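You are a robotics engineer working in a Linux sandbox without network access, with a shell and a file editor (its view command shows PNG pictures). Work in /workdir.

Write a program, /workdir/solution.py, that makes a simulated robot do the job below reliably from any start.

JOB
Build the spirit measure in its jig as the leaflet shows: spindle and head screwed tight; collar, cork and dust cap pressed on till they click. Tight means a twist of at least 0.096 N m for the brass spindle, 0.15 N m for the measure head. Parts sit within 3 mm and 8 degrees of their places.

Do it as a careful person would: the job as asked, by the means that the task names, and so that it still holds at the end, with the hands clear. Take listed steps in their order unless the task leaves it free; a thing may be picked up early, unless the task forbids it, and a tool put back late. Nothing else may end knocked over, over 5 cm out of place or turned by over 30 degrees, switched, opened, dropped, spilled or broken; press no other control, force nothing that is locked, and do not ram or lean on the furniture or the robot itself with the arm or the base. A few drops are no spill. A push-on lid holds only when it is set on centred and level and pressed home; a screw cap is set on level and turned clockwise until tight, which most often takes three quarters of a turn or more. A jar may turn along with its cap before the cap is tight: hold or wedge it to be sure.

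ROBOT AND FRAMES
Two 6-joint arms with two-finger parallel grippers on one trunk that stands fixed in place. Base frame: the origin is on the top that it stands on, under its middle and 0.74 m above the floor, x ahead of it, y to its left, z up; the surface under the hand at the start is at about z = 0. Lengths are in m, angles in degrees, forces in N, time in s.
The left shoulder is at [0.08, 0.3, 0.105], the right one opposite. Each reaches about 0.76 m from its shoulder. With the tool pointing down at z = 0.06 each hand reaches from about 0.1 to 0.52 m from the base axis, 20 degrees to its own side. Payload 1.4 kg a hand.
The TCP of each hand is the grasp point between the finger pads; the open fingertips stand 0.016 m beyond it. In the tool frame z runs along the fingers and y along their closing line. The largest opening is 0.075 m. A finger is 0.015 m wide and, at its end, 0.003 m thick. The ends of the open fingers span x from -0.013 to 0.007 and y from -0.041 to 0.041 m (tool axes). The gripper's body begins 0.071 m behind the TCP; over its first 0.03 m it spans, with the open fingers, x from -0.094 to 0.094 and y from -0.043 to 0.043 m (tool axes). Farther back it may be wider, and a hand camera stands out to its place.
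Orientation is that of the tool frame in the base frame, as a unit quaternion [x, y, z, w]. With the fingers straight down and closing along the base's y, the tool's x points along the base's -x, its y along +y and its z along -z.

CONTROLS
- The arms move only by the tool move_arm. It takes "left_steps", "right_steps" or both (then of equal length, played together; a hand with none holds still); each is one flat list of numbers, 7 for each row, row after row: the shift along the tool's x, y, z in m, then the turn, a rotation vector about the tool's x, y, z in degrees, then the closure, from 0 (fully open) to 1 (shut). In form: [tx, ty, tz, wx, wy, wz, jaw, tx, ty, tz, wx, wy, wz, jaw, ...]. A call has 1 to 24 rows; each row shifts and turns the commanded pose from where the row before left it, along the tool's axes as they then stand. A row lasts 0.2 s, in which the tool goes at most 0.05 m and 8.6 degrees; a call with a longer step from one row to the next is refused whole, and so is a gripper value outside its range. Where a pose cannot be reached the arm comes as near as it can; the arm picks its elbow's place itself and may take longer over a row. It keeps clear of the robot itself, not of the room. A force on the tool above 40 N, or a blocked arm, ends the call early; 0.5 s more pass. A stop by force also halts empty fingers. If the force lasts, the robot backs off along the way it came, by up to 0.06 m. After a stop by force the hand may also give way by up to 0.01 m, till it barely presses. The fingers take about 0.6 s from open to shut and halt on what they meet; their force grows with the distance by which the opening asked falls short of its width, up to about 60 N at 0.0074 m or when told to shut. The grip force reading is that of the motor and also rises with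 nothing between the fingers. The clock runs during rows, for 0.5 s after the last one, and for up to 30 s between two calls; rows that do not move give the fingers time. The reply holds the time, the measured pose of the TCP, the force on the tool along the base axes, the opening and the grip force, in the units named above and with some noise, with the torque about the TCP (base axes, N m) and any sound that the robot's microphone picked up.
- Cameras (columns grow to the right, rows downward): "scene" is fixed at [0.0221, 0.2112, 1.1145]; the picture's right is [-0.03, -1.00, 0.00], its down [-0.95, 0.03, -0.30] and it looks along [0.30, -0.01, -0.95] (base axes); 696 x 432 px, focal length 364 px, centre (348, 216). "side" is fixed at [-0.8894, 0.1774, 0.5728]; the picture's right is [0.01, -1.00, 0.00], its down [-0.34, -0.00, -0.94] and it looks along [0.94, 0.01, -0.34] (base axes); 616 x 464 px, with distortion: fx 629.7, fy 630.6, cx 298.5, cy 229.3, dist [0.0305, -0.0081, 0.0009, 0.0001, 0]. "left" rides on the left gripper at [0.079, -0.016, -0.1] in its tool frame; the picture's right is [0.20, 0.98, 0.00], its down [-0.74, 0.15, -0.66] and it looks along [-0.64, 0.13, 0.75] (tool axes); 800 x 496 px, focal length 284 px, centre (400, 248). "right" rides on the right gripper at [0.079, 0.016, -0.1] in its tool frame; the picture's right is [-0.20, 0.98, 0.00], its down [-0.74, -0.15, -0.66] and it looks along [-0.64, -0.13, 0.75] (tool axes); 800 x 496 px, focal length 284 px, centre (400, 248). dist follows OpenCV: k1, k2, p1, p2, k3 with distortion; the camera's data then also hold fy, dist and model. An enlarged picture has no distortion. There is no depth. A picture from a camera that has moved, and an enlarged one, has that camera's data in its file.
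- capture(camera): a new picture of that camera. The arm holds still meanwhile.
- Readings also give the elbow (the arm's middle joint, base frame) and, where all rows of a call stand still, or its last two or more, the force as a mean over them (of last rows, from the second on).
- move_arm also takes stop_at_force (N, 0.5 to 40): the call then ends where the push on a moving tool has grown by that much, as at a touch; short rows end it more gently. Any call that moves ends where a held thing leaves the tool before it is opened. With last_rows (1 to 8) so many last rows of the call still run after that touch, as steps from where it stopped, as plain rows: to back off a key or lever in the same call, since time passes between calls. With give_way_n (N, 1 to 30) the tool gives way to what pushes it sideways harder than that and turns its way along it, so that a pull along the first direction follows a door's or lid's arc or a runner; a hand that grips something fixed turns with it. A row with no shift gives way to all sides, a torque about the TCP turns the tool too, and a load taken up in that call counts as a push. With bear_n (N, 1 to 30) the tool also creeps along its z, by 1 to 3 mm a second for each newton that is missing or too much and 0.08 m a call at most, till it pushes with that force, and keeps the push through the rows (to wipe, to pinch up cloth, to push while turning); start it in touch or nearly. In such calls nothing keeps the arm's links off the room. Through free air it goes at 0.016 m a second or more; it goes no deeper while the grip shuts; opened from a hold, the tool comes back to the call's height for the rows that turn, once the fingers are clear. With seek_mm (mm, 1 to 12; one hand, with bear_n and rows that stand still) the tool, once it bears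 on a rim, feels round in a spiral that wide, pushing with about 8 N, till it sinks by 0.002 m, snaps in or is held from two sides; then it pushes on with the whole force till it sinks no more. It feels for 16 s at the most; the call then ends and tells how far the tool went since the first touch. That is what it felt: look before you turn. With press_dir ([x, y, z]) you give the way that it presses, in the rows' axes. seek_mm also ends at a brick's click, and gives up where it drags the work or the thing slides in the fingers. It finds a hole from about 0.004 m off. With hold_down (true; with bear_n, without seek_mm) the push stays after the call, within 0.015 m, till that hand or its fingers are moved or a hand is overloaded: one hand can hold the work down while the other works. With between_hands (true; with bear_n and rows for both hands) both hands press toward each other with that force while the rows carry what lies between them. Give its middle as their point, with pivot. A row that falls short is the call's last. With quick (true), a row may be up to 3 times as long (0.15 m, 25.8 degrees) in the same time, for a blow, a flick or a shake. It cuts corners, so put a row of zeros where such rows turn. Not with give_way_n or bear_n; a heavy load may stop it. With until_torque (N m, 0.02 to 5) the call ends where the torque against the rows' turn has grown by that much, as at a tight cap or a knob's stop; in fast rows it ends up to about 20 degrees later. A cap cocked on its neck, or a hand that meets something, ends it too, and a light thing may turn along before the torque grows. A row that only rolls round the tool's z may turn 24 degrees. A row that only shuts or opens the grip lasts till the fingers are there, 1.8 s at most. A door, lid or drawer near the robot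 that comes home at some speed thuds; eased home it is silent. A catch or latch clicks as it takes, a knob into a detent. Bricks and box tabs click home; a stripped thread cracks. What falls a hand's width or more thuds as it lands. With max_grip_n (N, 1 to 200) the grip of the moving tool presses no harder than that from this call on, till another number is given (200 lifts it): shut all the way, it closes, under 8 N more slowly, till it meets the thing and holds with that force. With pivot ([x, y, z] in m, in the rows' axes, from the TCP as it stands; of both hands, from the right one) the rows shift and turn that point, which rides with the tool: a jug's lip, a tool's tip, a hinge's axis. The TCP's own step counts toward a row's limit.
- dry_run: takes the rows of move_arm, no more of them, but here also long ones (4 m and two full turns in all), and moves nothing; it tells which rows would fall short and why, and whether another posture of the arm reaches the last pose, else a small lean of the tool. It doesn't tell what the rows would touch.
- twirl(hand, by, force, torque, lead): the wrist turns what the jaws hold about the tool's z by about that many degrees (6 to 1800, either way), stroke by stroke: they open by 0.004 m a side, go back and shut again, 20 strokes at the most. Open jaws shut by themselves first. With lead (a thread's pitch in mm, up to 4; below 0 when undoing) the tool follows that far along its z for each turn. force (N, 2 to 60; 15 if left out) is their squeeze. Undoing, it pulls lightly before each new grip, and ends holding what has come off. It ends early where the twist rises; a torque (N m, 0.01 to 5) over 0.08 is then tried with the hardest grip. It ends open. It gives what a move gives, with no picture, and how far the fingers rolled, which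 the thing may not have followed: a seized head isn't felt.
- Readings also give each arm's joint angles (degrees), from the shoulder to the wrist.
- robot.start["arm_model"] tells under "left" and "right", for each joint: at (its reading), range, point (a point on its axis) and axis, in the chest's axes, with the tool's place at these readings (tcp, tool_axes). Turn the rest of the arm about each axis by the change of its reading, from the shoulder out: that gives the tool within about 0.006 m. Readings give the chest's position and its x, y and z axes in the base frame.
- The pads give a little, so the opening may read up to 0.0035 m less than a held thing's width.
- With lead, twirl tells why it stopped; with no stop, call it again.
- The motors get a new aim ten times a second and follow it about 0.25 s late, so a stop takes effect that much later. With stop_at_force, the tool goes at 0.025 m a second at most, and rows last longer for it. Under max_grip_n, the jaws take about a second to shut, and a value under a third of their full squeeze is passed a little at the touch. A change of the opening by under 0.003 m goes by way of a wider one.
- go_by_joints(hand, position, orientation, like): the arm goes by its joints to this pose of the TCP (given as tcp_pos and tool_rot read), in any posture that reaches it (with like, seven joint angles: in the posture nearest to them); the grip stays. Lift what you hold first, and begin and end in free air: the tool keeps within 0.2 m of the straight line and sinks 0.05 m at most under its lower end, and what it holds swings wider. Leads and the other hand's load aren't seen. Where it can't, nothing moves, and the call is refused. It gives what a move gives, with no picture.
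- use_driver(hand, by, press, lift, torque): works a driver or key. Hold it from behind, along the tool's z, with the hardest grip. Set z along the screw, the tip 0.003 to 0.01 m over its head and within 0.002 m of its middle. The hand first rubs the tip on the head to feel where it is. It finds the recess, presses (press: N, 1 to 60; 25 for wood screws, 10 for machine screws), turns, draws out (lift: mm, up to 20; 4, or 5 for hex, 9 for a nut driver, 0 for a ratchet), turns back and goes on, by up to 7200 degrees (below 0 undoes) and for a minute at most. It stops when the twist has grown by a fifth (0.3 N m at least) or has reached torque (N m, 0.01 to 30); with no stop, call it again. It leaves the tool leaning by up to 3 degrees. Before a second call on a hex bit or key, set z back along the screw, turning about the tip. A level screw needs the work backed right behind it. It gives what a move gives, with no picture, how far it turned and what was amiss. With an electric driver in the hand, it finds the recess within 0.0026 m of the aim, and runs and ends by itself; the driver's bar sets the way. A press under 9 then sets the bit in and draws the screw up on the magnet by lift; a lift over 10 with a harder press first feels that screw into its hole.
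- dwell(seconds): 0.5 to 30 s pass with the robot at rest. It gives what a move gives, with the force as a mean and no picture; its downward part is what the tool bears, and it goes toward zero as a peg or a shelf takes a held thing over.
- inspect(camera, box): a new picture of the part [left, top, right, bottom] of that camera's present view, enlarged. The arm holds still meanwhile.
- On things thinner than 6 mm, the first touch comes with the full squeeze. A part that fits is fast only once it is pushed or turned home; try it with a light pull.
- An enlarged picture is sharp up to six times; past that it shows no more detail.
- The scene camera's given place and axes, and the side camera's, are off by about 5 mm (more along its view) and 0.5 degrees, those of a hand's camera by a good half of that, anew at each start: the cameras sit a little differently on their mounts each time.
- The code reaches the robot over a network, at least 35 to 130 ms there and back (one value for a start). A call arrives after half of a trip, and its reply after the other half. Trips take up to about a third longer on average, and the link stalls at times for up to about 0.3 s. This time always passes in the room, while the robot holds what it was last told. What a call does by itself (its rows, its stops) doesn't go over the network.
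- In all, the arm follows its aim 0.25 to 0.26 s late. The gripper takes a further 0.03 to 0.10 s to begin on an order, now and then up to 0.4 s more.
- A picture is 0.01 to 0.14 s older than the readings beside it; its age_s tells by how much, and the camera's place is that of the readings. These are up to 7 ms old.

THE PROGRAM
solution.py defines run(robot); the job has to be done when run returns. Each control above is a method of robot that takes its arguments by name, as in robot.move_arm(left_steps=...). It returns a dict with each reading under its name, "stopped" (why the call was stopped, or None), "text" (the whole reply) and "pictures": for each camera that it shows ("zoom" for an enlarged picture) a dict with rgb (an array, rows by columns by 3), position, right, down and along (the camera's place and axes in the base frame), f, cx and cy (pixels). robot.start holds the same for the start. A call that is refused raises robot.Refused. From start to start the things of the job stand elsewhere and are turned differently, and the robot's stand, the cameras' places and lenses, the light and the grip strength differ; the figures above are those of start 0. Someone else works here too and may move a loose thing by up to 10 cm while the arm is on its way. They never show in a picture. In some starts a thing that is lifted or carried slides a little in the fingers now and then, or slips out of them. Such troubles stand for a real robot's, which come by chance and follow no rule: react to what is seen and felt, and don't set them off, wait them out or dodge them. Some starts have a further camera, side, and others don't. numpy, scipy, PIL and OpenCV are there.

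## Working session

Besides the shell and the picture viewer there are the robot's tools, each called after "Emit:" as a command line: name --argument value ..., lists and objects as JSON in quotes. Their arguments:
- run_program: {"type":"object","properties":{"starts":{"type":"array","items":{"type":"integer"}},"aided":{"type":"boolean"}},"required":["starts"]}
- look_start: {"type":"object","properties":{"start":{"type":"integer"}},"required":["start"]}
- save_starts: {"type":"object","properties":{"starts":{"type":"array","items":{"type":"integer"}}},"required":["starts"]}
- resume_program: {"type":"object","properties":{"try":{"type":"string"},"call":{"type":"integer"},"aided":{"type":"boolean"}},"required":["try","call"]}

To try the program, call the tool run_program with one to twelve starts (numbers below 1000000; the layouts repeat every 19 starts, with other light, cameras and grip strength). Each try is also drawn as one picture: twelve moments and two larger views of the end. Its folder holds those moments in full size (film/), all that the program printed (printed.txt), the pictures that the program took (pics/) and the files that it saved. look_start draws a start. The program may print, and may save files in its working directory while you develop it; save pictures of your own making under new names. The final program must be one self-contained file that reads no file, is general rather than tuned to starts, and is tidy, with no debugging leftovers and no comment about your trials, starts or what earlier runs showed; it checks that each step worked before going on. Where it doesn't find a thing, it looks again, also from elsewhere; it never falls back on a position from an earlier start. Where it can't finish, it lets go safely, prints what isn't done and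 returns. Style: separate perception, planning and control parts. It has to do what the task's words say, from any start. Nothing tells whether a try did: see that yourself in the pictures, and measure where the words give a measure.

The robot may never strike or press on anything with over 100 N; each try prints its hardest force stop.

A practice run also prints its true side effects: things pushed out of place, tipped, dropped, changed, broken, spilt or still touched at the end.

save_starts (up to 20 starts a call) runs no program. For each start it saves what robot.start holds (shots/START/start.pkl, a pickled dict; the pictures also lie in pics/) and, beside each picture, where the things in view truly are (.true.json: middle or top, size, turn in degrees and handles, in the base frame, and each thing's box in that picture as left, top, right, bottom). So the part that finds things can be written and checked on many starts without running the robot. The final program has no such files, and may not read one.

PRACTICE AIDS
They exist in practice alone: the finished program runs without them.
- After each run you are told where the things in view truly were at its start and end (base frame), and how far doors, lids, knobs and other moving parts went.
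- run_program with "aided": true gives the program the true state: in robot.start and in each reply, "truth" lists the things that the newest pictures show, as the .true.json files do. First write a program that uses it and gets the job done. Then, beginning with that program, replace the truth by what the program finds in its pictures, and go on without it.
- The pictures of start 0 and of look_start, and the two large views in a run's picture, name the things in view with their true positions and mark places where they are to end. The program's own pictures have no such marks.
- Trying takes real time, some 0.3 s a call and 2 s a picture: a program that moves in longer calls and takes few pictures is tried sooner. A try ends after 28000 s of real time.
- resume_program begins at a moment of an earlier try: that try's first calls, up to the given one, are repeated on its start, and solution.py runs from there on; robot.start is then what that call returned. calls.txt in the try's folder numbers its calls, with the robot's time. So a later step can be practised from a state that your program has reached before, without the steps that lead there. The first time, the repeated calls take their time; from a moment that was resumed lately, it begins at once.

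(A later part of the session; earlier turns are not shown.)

View /workdir/tmp/a.png

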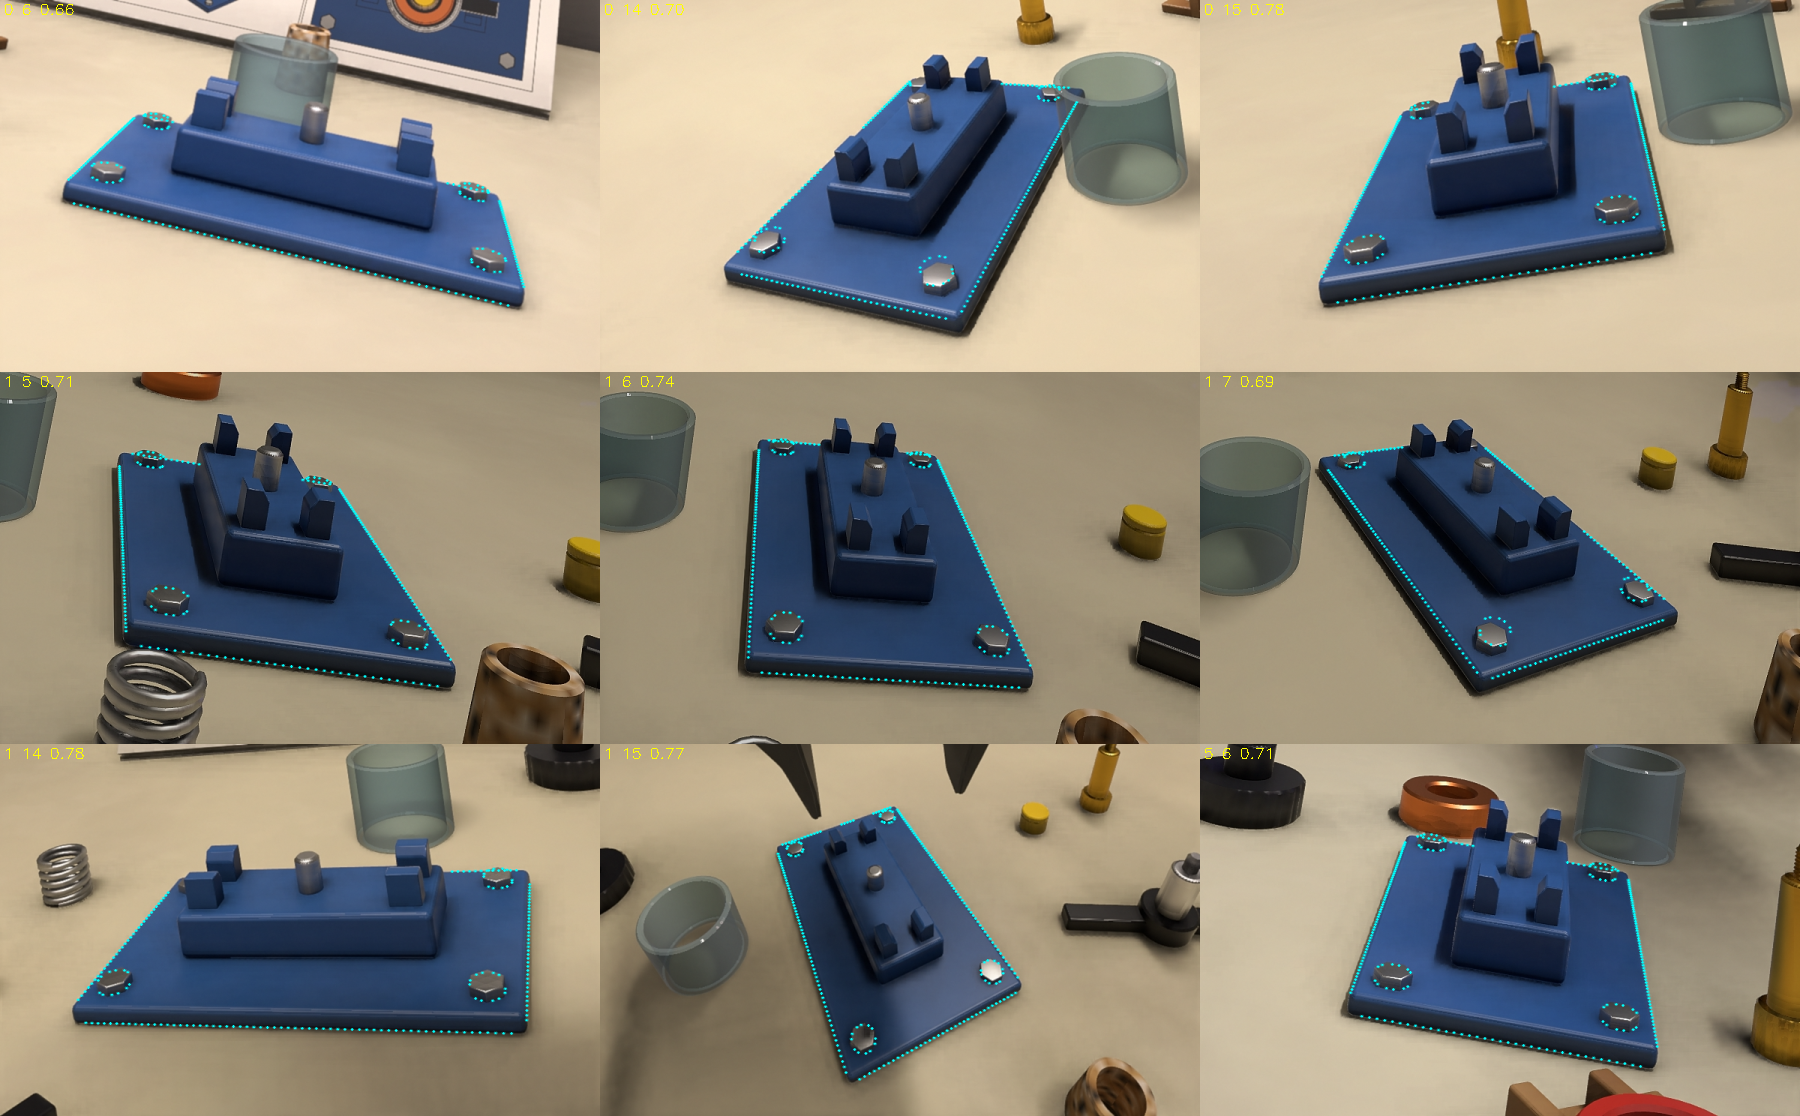

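```bash
cd /workdir && ls -la . sol tmp runs | head -120
```

```text
.:
total 116
drwxr-xr-x  9 agent agent  4096 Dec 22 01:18 .
drwxr-xr-x 22 root  root   4096 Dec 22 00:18 ..
-rwxr-xr-x  1 agent agent   199 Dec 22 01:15 mk.sh
drwxr-xr-x  2 agent agent  4096 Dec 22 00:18 pics
drwxr-xr-x 17 agent agent  4096 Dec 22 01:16 runs
drwxr-xr-x 40 agent agent  4096 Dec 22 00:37 shots
-rwxr-xr-x  1 agent agent   565 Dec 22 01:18 show.py
drwxr-xr-x  2 agent agent  4096 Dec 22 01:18 sol
-rw-r--r--  1 agent agent 67226 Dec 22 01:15 solution.py
drwxr-xr-x  2 agent agent  4096 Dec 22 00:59 src
drwxr-xr-x  3 agent agent  4096 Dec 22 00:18 start0
drwxr-xr-x  2 agent agent  4096 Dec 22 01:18 tmp

runs:
total 68
drwxr-xr-x 17 agent agent 4096 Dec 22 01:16 .
drwxr-xr-x  9 agent agent 4096 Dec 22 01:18 ..
drwxr-xr-x  4 agent agent 4096 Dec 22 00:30 002_start17
drwxr-xr-x  4 agent agent 4096 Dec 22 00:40 004_start4
drwxr-xr-x  4 agent agent 4096 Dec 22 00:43 005_start23
drwxr-xr-x  4 agent agent 4096 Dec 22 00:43 005_start4
drwxr-xr-x  4 agent agent 4096 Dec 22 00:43 005_start42
drwxr-xr-x  4 agent agent 4096 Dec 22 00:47 006_start4
drwxr-xr-x  4 agent agent 4096 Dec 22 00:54 007_start10
drwxr-xr-x  4 agent agent 4096 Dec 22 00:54 007_start8
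drwxr-xr-x  4 agent agent 4096 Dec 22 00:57 008_start4
drwxr-xr-x  4 agent agent 4096 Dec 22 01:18 009_start0
drwxr-xr-x  4 agent agent 4096 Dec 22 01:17 009_start1
drwxr-xr-x  4 agent agent 4096 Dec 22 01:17 009_start14
drwxr-xr-x  4 agent agent 4096 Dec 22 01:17 009_start15
drwxr-xr-x  4 agent agent 4096 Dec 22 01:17 009_start5
drwxr-xr-x  4 agent agent 4096 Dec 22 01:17 009_start7

sol:
total 92
drwxr-xr-x 2 agent agent  4096 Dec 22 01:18 .
drwxr-xr-x 9 agent agent  4096 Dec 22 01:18 ..
-rw-r--r-- 1 agent agent  2133 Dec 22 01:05 a_base.py
-rw-r--r-- 1 agent agent  4761 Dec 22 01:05 b_shapes.py
-rw-r--r-- 1 agent agent 10222 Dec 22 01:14 c_things.py
-rw-r--r-- 1 agent agent  8659 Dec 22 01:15 d_edges.py
-rw-r--r-- 1 agent agent  7923 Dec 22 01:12 e_find.py
-rw-r--r-- 1 agent agent  1204 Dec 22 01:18 f_jig.py
-rw-r--r-- 1 agent agent  4021 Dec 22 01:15 g_calib.py
-rw-r--r-- 1 agent agent 11121 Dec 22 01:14 h_plan.py
-rw-r--r-- 1 agent agent  9597 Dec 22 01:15 j_arm.py
-rw-r--r-- 1 agent agent  6032 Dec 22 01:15 l_survey.py

tmp:
total 73424
drwxr-xr-x 2 agent agent     4096 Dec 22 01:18 .
drwxr-xr-x 9 agent agent     4096 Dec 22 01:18 ..
-rw-r--r-- 1 agent agent  2171347 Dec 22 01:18 a.png
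-rw-r--r-- 1 agent agent   633191 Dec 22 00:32 b.png
-rw-r--r-- 1 agent agent 64457955 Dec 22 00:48 cal1.pkl
-rw-r--r-- 1 agent agent     1580 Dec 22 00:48 cal1.py
-rw-r--r-- 1 agent agent     2475 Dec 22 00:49 cal2.py
-rw-r--r-- 1 agent agent     1175 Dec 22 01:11 col1.py
-rw-r--r-- 1 agent agent     1831 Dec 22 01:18 dev.py
-rw-r--r-- 1 agent agent     1110 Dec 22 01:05 dims.py
-rw-r--r-- 1 agent agent     5702 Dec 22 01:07 dims2.py
-rw-r--r-- 1 agent agent     1131 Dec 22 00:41 exp1.py
-rw-r--r-- 1 agent agent     1949 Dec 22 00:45 exp2.py
-rw-r--r-- 1 agent agent     1584 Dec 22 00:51 exp3.py
-rw-r--r-- 1 agent agent      930 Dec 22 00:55 exp4.py
-rw-r--r-- 1 agent agent     1703 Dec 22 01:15 fake.py
-rw-r--r-- 1 agent agent     1156 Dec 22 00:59 fing.py
-rw-r--r-- 1 agent agent     3402 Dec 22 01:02 fing2.py
-rw-r--r-- 1 agent agent      703 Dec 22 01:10 fing3.py
-rw-r--r-- 1 agent agent      908 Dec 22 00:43 fitkin.py
-rwxr-xr-x 1 agent agent      645 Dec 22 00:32 grid.py
-rw-r--r-- 1 agent agent     1821 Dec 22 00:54 j1.py
-rw-r--r-- 1 agent agent     7759 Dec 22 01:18 jigfits.pkl
-rw-r--r-- 1 agent agent     1214 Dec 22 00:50 kp.py
-rw-r--r-- 1 agent agent     1747 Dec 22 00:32 lay.py
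-rw-r--r-- 1 agent agent     1054 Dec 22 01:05 lay2.py
-rw-r--r-- 1 agent agent    39846 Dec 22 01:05 layouts.pkl
-rw-r--r-- 1 agent agent      892 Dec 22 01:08 leaf.py
-rw-r--r-- 1 agent agent     1606 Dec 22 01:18 lib.py
-rw-r--r-- 1 agent agent      954 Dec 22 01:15 run_a.py
-rw-r--r-- 1 agent agent  1590958 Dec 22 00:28 scenes0.png
-rw-r--r-- 1 agent agent  1647571 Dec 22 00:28 scenes1.png
-rw-r--r-- 1 agent agent  1590639 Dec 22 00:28 scenes2.png
-rw-r--r-- 1 agent agent  1679418 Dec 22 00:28 scenes3.png
-rw-r--r-- 1 agent agent  1219023 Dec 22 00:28 scenes4.png
-rw-r--r-- 1 agent agent      624 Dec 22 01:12 t1.py
-rw-r--r-- 1 agent agent      548 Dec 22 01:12 t2.py
-rw-r--r-- 1 agent agent      657 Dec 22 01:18 t3.py
-rw-r--r-- 1 agent agent      844 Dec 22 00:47 v1.py
-rw-r--r-- 1 agent agent     1690 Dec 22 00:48 v2.py
```

```bash
cd /workdir && cat sol/a_base.py sol/b_shapes.py sol/c_things.py
```

```text
"""Builds the spirit measure in its jig.

The file has four parts: what is known of the things and the robot, perception, planning and
control. Lengths are in metres and angles in radians unless a name or a comment says otherwise.
"""
import cv2
import numpy as np
from scipy.optimize import least_squares, linear_sum_assignment
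from scipy.spatial.transform import Rotation

MM = 1e-3
DEG = np.pi / 180
UP = np.array([0.0, 0.0, 1.0])


class Failure(Exception):
    """A step that did not work."""


# ======================================================================================
# Geometry
# ======================================================================================

def rot_x(a):
    c, s = np.cos(a), np.sin(a)
    return np.array([[1, 0, 0], [0, c, -s], [0, s, c]])


def rot_y(a):
    c, s = np.cos(a), np.sin(a)
    return np.array([[c, 0, s], [0, 1, 0], [-s, 0, c]])


def rot_z(a):
    c, s = np.cos(a), np.sin(a)
    return np.array([[c, -s, 0], [s, c, 0], [0, 0, 1]])


def frame(rotation=None, position=(0, 0, 0)):
    pose = np.eye(4)
    if rotation is not None:
        pose[:3, :3] = rotation
    pose[:3, 3] = position
    return pose


def upright(position, yaw=0.0):
    return frame(rot_z(yaw), position)


def inverse(pose):
    back = pose[:3, :3].T
    return frame(back, -back @ pose[:3, 3])


def apply(pose, points):
    return np.asarray(points) @ pose[:3, :3].T + pose[:3, 3]


def shifted(pose, shift):
    return frame(pose[:3, :3], pose[:3, 3] + shift)


def twist(x):
    """The pose made of a shift x[:3] and a rotation vector x[3:]."""
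    return frame(cv2.Rodrigues(np.array(x[3:6], float))[0], x[:3])


def untwist(pose):
    return np.r_[pose[:3, 3], Rotation.from_matrix(pose[:3, :3]).as_rotvec()]


def unit(v):
    return v / np.maximum(np.linalg.norm(v, axis=-1, keepdims=True), 1e-12)


def wrap(angle, period=2 * np.pi):
    return (angle + period / 2) % period - period / 2


def yaw_of(pose):
    return np.arctan2(pose[1, 0], pose[0, 0])


def lean_of(pose):
    """The angle between a pose's z and the vertical."""
    return np.arccos(np.clip(pose[2, 2], -1, 1))


class Shape:
    """A solid of revolution about z with an optional cross bar along x.

    The profile lists (radius, height, material of the face that follows) in mm, from the middle
    of the foot outward, up and back in. The bar is (half length, half width, bottom, top) in mm.
    """
    CELL = 0.1 * MM

    def __init__(self, profile, bar=None):
        self.corners = np.array([p[:2] for p in profile], float) * MM
        self.materials = [p[2] for p in profile]
        self.bar = None if bar is None else np.array(bar, float) * MM
        self.radius, self.height = self.corners.max(0)
        self.extent = self.radius if bar is None else self.bar[0]
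        along = unit(np.roll(self.corners, -1, 0) - self.corners)
        self.normals = np.stack([along[:, 1], -along[:, 0]], 1)
        cells = np.round(self.corners / self.CELL).astype(np.int32) + [0, 4]
        solid = np.zeros((cells[:, 1].max() + 5, cells[:, 0].max() + 5), np.uint8)
        cv2.fillPoly(solid, [cells], 1)
        self.core = cv2.erode(solid, np.ones((5, 5), np.uint8)) > 0

    def contains(self, points):
        rows = np.clip(points[..., 2] / self.CELL + 4.5, 0, self.core.shape[0] - 1).astype(int)
        radii = np.hypot(points[..., 0], points[..., 1]) / self.CELL + 0.5
        inside = self.core[rows, np.minimum(radii, self.core.shape[1] - 1).astype(int)]
        if self.bar is not None:
            half_length, half_width, bottom, top = self.bar + np.array([-1, -1, 1, -1]) * 0.2 * MM
            inside |= ((abs(points[..., 0]) < half_length) & (abs(points[..., 1]) < half_width)
                       & (points[..., 2] > bottom) & (points[..., 2] < top))
        return inside

    def outline(self, eye, spacing=1.0 * MM):
        """Points of the contours seen from the eye, with their tangents and outward directions."""
        pieces = self._rims(eye, spacing) + self._limbs(eye, spacing)
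        if self.bar is not None:
            pieces += self._bar_edges(eye, spacing)
        return [np.vstack(column) for column in zip(*pieces)]

    def _rims(self, eye, spacing):
        pieces = []
        for i, (r, z) in enumerate(self.corners):
            before, after = self.normals[i - 1], self.normals[i]
            if r < 1 * MM:
                continue
            phi = np.linspace(0, 2 * np.pi, int(2 * np.pi * r / spacing), endpoint=False)
            out = np.stack([np.cos(phi), np.sin(phi), 0 * phi], 1)
            points = out * r + UP * z
            facing = [((out * n[0] + UP * n[1]) * unit(eye - points)).sum(1) for n in (before, after)]
            convex = before[0] * after[1] - before[1] * after[0] > 0.01
            keep = convex & (facing[0] * facing[1] < 0)
            if self.materials[i - 1] != self.materials[i]:
                keep |= (facing[0] > 0.1) & (facing[1] > 0.1)
            mean = before + after
            pieces.append((points[keep], np.cross(UP, out)[keep], (out * mean[0] + UP * mean[1])[keep]))
        return pieces

    def _limbs(self, eye, spacing):
        pieces = []
        for a, b, (nr, nz) in zip(self.corners, np.roll(self.corners, -1, 0), self.normals):
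            count = int(np.linalg.norm(b - a) / spacing)
            if nr < 0.8 or count < 2:
                continue
            cosine = (a[0] - nz * (eye[2] - a[1]) / nr) / max(np.hypot(eye[0], eye[1]), 1e-6)
            if abs(cosine) >= 1:
                continue
            for side in (-1, 1):
                phi = np.arctan2(eye[1], eye[0]) + side * np.arccos(cosine)
                out = np.array([np.cos(phi), np.sin(phi), 0])
                pieces.append(segment(out * a[0] + UP * a[1], out * b[0] + UP * b[1], out, count))
        return pieces

    def _bar_edges(self, eye, spacing):
        half_length, half_width, bottom, top = self.bar
        return box_edges(eye, np.array([0, 0, (bottom + top) / 2]),
                         np.array([half_length, half_width, (top - bottom) / 2]), 1.5 * spacing)


def segment(a, b, outward, count):
    """Evenly spread outline points between a and b."""
    t = (np.arange(count)[:, None] + 0.5) / count
    return a + (b - a) * t, np.tile(unit(b - a), (count, 1)), np.tile(outward, (count, 1))


def box_edges(eye, middle, half, spacing):
    pieces, axes = [], np.eye(3)
    for k, i, j in ((0, 1, 2), (1, 2, 0), (2, 0, 1)):
        for si, sj in ((1, 1), (1, -1), (-1, 1), (-1, -1)):
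            edge = middle + si * half[i] * axes[i] + sj * half[j] * axes[j]
            if si * (eye - edge)[i] * sj * (eye - edge)[j] < 0:
                reach = (half[k] - 1 * MM) * axes[k]
                pieces.append(segment(edge - reach, edge + reach, si * axes[i] + sj * axes[j],
                                      max(1, int(2 * half[k] / spacing))))
    return pieces


def ring(material, inner, outer, height, bevel, inner_bevel):
    return Shape([(r, z, material) for r, z in (
        (inner + inner_bevel, 0), (outer - bevel, 0), (outer, bevel), (outer, height - bevel),
        (outer - bevel, height), (inner + inner_bevel, height), (inner, height - inner_bevel),
        (inner, inner_bevel))])


def faces(material, *corners):
    return [(r, z, material) for r, z in corners]


SHAPES = {
    'push bar': Shape(faces('black', (0, 0), (11.2, 0), (12, .8), (12, 13.2), (11.2, 14))
                      + faces('steel', (6.5, 14), (6.5, 39.3), (5.8, 40), (2.9, 40), (2.9, 48.2), (2.1, 49), (0, 49)),
                      bar=(46, 5, 0, 8)),
    'return spring': ring('steel', 7.2, 9.5, 18, .7, .7),
    'chrome housing': Shape(faces('chrome', (7.2, 0), (23.2, 0), (24, .8), (24, 20.2), (23.2, 21), (21.7, 21),
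                                  (21.1, 20.4), (21.1, 7.5), (7.2, 7.5))),
    'brass spindle': Shape(faces('brass', (0, 0), (8.2, 0), (9, .8), (9, 9.2), (8.2, 10), (6, 10), (6, 43.2),
                                 (5.2, 44), (2.9, 44), (2.9, 52.2), (2.1, 53), (0, 53))),
    'red seal': ring('red', 14, 20, 5, .7, 1.2),
    'sight tube': ring('glass', 17.6, 20, 34, .7, .2),
    'green seal': ring('green', 6.7, 20, 5, .8, 1.1),
    'measure head': Shape(faces('black', (0, 0), (21.2, 0), (22, .8), (22, 11.2), (21.2, 12), (9, 12), (9, 23.4),
                                (8.2, 24.2), (6.5, 24.2), (6.5, 51.6), (5.9, 52.2))
                          + faces('steel', (5, 52.2), (5, 61.4), (4.4, 62), (0, 62))),
    'copper collar': ring('copper', 9.65, 19, 12, 1, .9),
    'tapered cork': Shape(faces('cork', (7.1, 0), (11.4, 0), (12, .6), (10, 27.4), (9.4, 28), (7.1, 28))),
    'dust cap': Shape(faces('yellow', (0, 0), (7.4, 0), (8, .6), (8, 13.2), (7.2, 14), (0, 14))),
}
REST_HEIGHT = 12 * MM


class Jig:
    """The jig: a plate with rounded edges and four bolts, and a block with the pin on it."""
    HALF = np.array([65, 40]) * MM
    THICKNESS = 6.3 * MM
    ROUNDING = 2.6 * MM
    BOLT = np.array([55.3, 30.15, 8.6]) * MM
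    BOLT_RADIUS = 5.2 * MM
    BLOCK = np.array([41, 15, 20]) * MM
    LUG_TOP = 30 * MM
    PIN_RADIUS = 4 * MM
    PIN_TOP = 30 * MM

    def contains(self, points):
        x, y, z = np.moveaxis(abs(points), -1, 0)
        block = (x < self.BLOCK[0]) & (y < self.BLOCK[1])
        return block & ((z < self.BLOCK[2] - 1 * MM) | ((x > 22 * MM) & (y > 5 * MM) & (z < self.LUG_TOP)))

    def outline(self, eye, spacing=1.0 * MM):
        pieces = []
        for k in range(4):
            out = rot_z(k * np.pi / 2)[:, 0]
            along, distance, half = np.cross(UP, out), self.HALF[k % 2], self.HALF[1 - k % 2] - 3 * MM
            height = self.ROUNDING if eye @ out > distance else self.THICKNESS - self.ROUNDING
            core = out * (distance - self.ROUNDING) + UP * height
            normal = unit(np.cross(along, eye - core))
            normal *= np.sign(normal @ out)
            middle = core + normal * self.ROUNDING
            pieces.append(segment(middle - along * half, middle + along * half, normal, int(half / spacing)))
        for corner in ((1, 1, 0), (1, -1, 0), (-1, 1, 0), (-1, -1, 0)):
            for k in range(6):
                out = rot_z(k * np.pi / 3)[:, 0]
                middle = self.BOLT * corner + out * self.BOLT_RADIUS * np.cos(np.pi / 6)
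                middle[2] = self.THICKNESS if (eye - middle) @ out > 0 else self.BOLT[2]
                half = np.cross(UP, out) * self.BOLT_RADIUS * 0.35
                pieces.append(segment(middle - half, middle + half, out, 2))
        return [np.vstack(column) for column in zip(*pieces)]


class Fingers:
    """The two finger blades in the tool frame, for a given opening."""
    EDGE = 6.5 * MM
    TIP = 14.5 * MM
    BACK = np.array([0, 27.1, 45, 58, 67, 72, 82]) * MM
    WIDTH = np.array([13.6, 36.5, 52, 75, 108, 108, 108]) * MM
    THICKNESS = np.array([3.03, 7.75, 15.2, 20.6, 24.3, 26.4, 30]) * MM

    def __init__(self, opening):
        self.half = opening / 2

    def contains(self, points, margin=0.8 * MM):
        back, across, out = self.TIP - points[..., 2], self.EDGE - points[..., 0], abs(points[..., 1]) - self.half
        return ((back > -margin) & (across > -margin) & (out > -margin)
                & (across < np.interp(back, self.BACK, self.WIDTH) + 3 * margin)
                & (out < np.interp(back, self.BACK, self.THICKNESS) + margin))


class FingerEdges(Fingers):
    """Those edges of the blades that the hand's own camera sees against the room."""

    def contains(self, points, margin=0.0):
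        return np.zeros(points.shape[:-1], bool)

    def outline(self, eye, spacing=1.0 * MM):
        pieces = []
        for side in (-1, 1):
            def point(across, out, back):
                return np.array([self.EDGE - across, side * (self.half + out), self.TIP - back])
            outward = np.array([0, side, 0.0])
            ridge = [point(0, self.THICKNESS[k], self.BACK[k]) for k in range(3)]
            heel = point(self.WIDTH[0], 0, 0)
            pieces += [segment(ridge[0], ridge[1], outward, 20), segment(ridge[1], ridge[2], outward, 14),
                       segment(heel, point(43 * MM, 1.3 * MM, 35 * MM), -outward, 20),
                       segment(point(3 * MM, 0, 0), point(11 * MM, 0, 0), -outward, 8),
                       segment(point(0, 0.8 * MM, 0), point(0, 2.2 * MM, 0), UP, 4)]
        return [np.vstack(column) for column in zip(*pieces)]


class Group:
    """Several (shape, pose) bodies taken as one rigid body."""

    def __init__(self, bodies):
        self.bodies = list(bodies)

    def contains(self, points):
        return np.any([shape.contains(apply(inverse(pose), points)) for shape, pose in self.bodies], 0)

    def outline(self, eye, spacing=1.0 * MM):
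        pieces = []
        for shape, pose in self.bodies:
            points, tangents, outward = shape.outline(apply(inverse(pose), eye), spacing)
            pieces.append((apply(pose, points), tangents @ pose[:3, :3].T, outward @ pose[:3, :3].T))
        return [np.vstack(column) for column in zip(*pieces)]


# ======================================================================================
# The arms' kinematics. Joints: yaw, shoulder, elbow, wrist pitch, wrist yaw, roll.
# ======================================================================================

SIDES = {'left': 1.0, 'right': -1.0}
LINKS = np.array([[0.02, 0, 0], [0, 0, 0.264], [-0.06, 0, 0.245], [0, 0, 0.0736], [0, 0, 0], [0.044, 0, 0.1667]])
TURNS = (rot_z, rot_y, rot_y, rot_y, rot_x, rot_z)
AXES = (2, 1, 1, 1, 0, 2)
LOWEST = np.array([-145, -85, 5, -85, -85, -115]) * DEG
HIGHEST = np.array([145, 115, 172, 85, 85, 115]) * DEG
MASSES = np.array([0, 1.24, 0.85, 0.46, 0.35, 0.9])
MASS_CENTRES = np.array([[0, 0, 0], [0, 0, 0.13], [-0.055, 0, 0.12], [-0.02, 0, 0.06], [0, 0, 0], [0.01, 0, 0.08]])
STIFFNESS = np.array([49, 49, 48, 5.4, 6.7, 4.0])
FULL_OPENING = 75 * MM
FINGERTIP = 16 * MM


def arm_base(hand):
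    return np.array([0.06, 0.3 * SIDES[hand], 0.105])


def tool_pose(position, heading, tilt):
    """A pose whose fingers close level and lean from straight down toward the heading."""
    return frame(rot_z(heading) @ rot_y(np.pi - tilt), position)


def heading_and_tilt(pose):
    heading = np.arctan2(-pose[0, 1], pose[1, 1])
    return heading, np.arctan2(pose[:3, 2] @ rot_z(heading)[:, 0], -pose[2, 2])


class Chain:
    """An arm at given joint angles: its joints' places and axes, and the tool's pose."""

    def __init__(self, hand, joints):
        rotation, point = np.eye(3), arm_base(hand)
        self.points, self.axes, self.centres = np.zeros((3, 6, 3))
        for k in range(6):
            rotation = rotation @ TURNS[k](joints[k])
            self.points[k], self.axes[k] = point, rotation[:, AXES[k]]
            self.centres[k] = point + rotation @ MASS_CENTRES[k]
            point = point + rotation @ LINKS[k]
        self.tool = frame(rotation, point)

    def jacobian(self, point=None):
        point = self.tool[:3, 3] if point is None else point
        return np.hstack([np.cross(self.axes, point - self.points), self.axes]).T

    def gravity_torques(self):
        mass = np.cumsum(MASSES[::-1])[::-1, None]
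        moment = np.cumsum((MASSES[:, None] * self.centres)[::-1], 0)[::-1]
        return (np.cross(moment - mass * self.points, -9.81 * UP) * self.axes).sum(1)


def joints_for(hand, pose):
    """The joint angles that put the tool at the pose, or None if it is too far or too near."""
    wrist = pose[:3, 3] - pose[:3, :3] @ LINKS[5] - arm_base(hand)
    yaw = np.arctan2(wrist[1], wrist[0])
    turn = rot_z(-yaw) @ pose[:3, :3]
    pitch = np.arctan2(turn[0, 2], turn[2, 2]) % (2 * np.pi)
    x = np.hypot(wrist[0], wrist[1]) - LINKS[0, 0] - LINKS[3, 2] * np.sin(pitch)
    z = wrist[2] - LINKS[3, 2] * np.cos(pitch)
    upper, fore = LINKS[1, 2], np.linalg.norm(LINKS[2])
    cosine = (x * x + z * z - upper ** 2 - fore ** 2) / (2 * upper * fore)
    if abs(cosine) > 1:
        return None
    bend = np.arccos(cosine)
    shoulder = np.arctan2(x, z) - np.arctan2(fore * np.sin(bend), upper + fore * cosine)
    elbow = bend + np.arctan2(-LINKS[2, 0], LINKS[2, 2])
    return np.array([yaw, shoulder, elbow, pitch - shoulder - elbow, -np.arcsin(turn[1, 2]),
                     np.arctan2(turn[1, 0], turn[1, 1])])


def read_pose(hand, reading):
    return frame(Rotation.from_quat(reading[hand + '_tool_rot']).as_matrix(), reading[hand + '_tcp_pos'])


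def read_joints(hand, reading):
    """The motors' angles, sharpened by the tool pose that is read along with them."""
    q, side = np.radians(reading[hand + '_joint angles']), SIDES[hand]
    joints = np.array([-side * q[0], q[1], q[3], q[4], -side * (q[5] - np.pi / 2), -side * q[6]])
    chain, pose = Chain(hand, joints), read_pose(hand, reading)
    weights = np.repeat([1 / (0.1 * MM), 1 / 6e-4], 3)
    miss = np.r_[pose[:3, 3] - chain.tool[:3, 3], untwist(pose @ inverse(chain.tool))[3:]]
    system = np.vstack([chain.jacobian() * weights[:, None], np.eye(6) / 5e-4])
    return joints + np.linalg.lstsq(system, np.r_[miss * weights, np.zeros(6)], rcond=None)[0]
```

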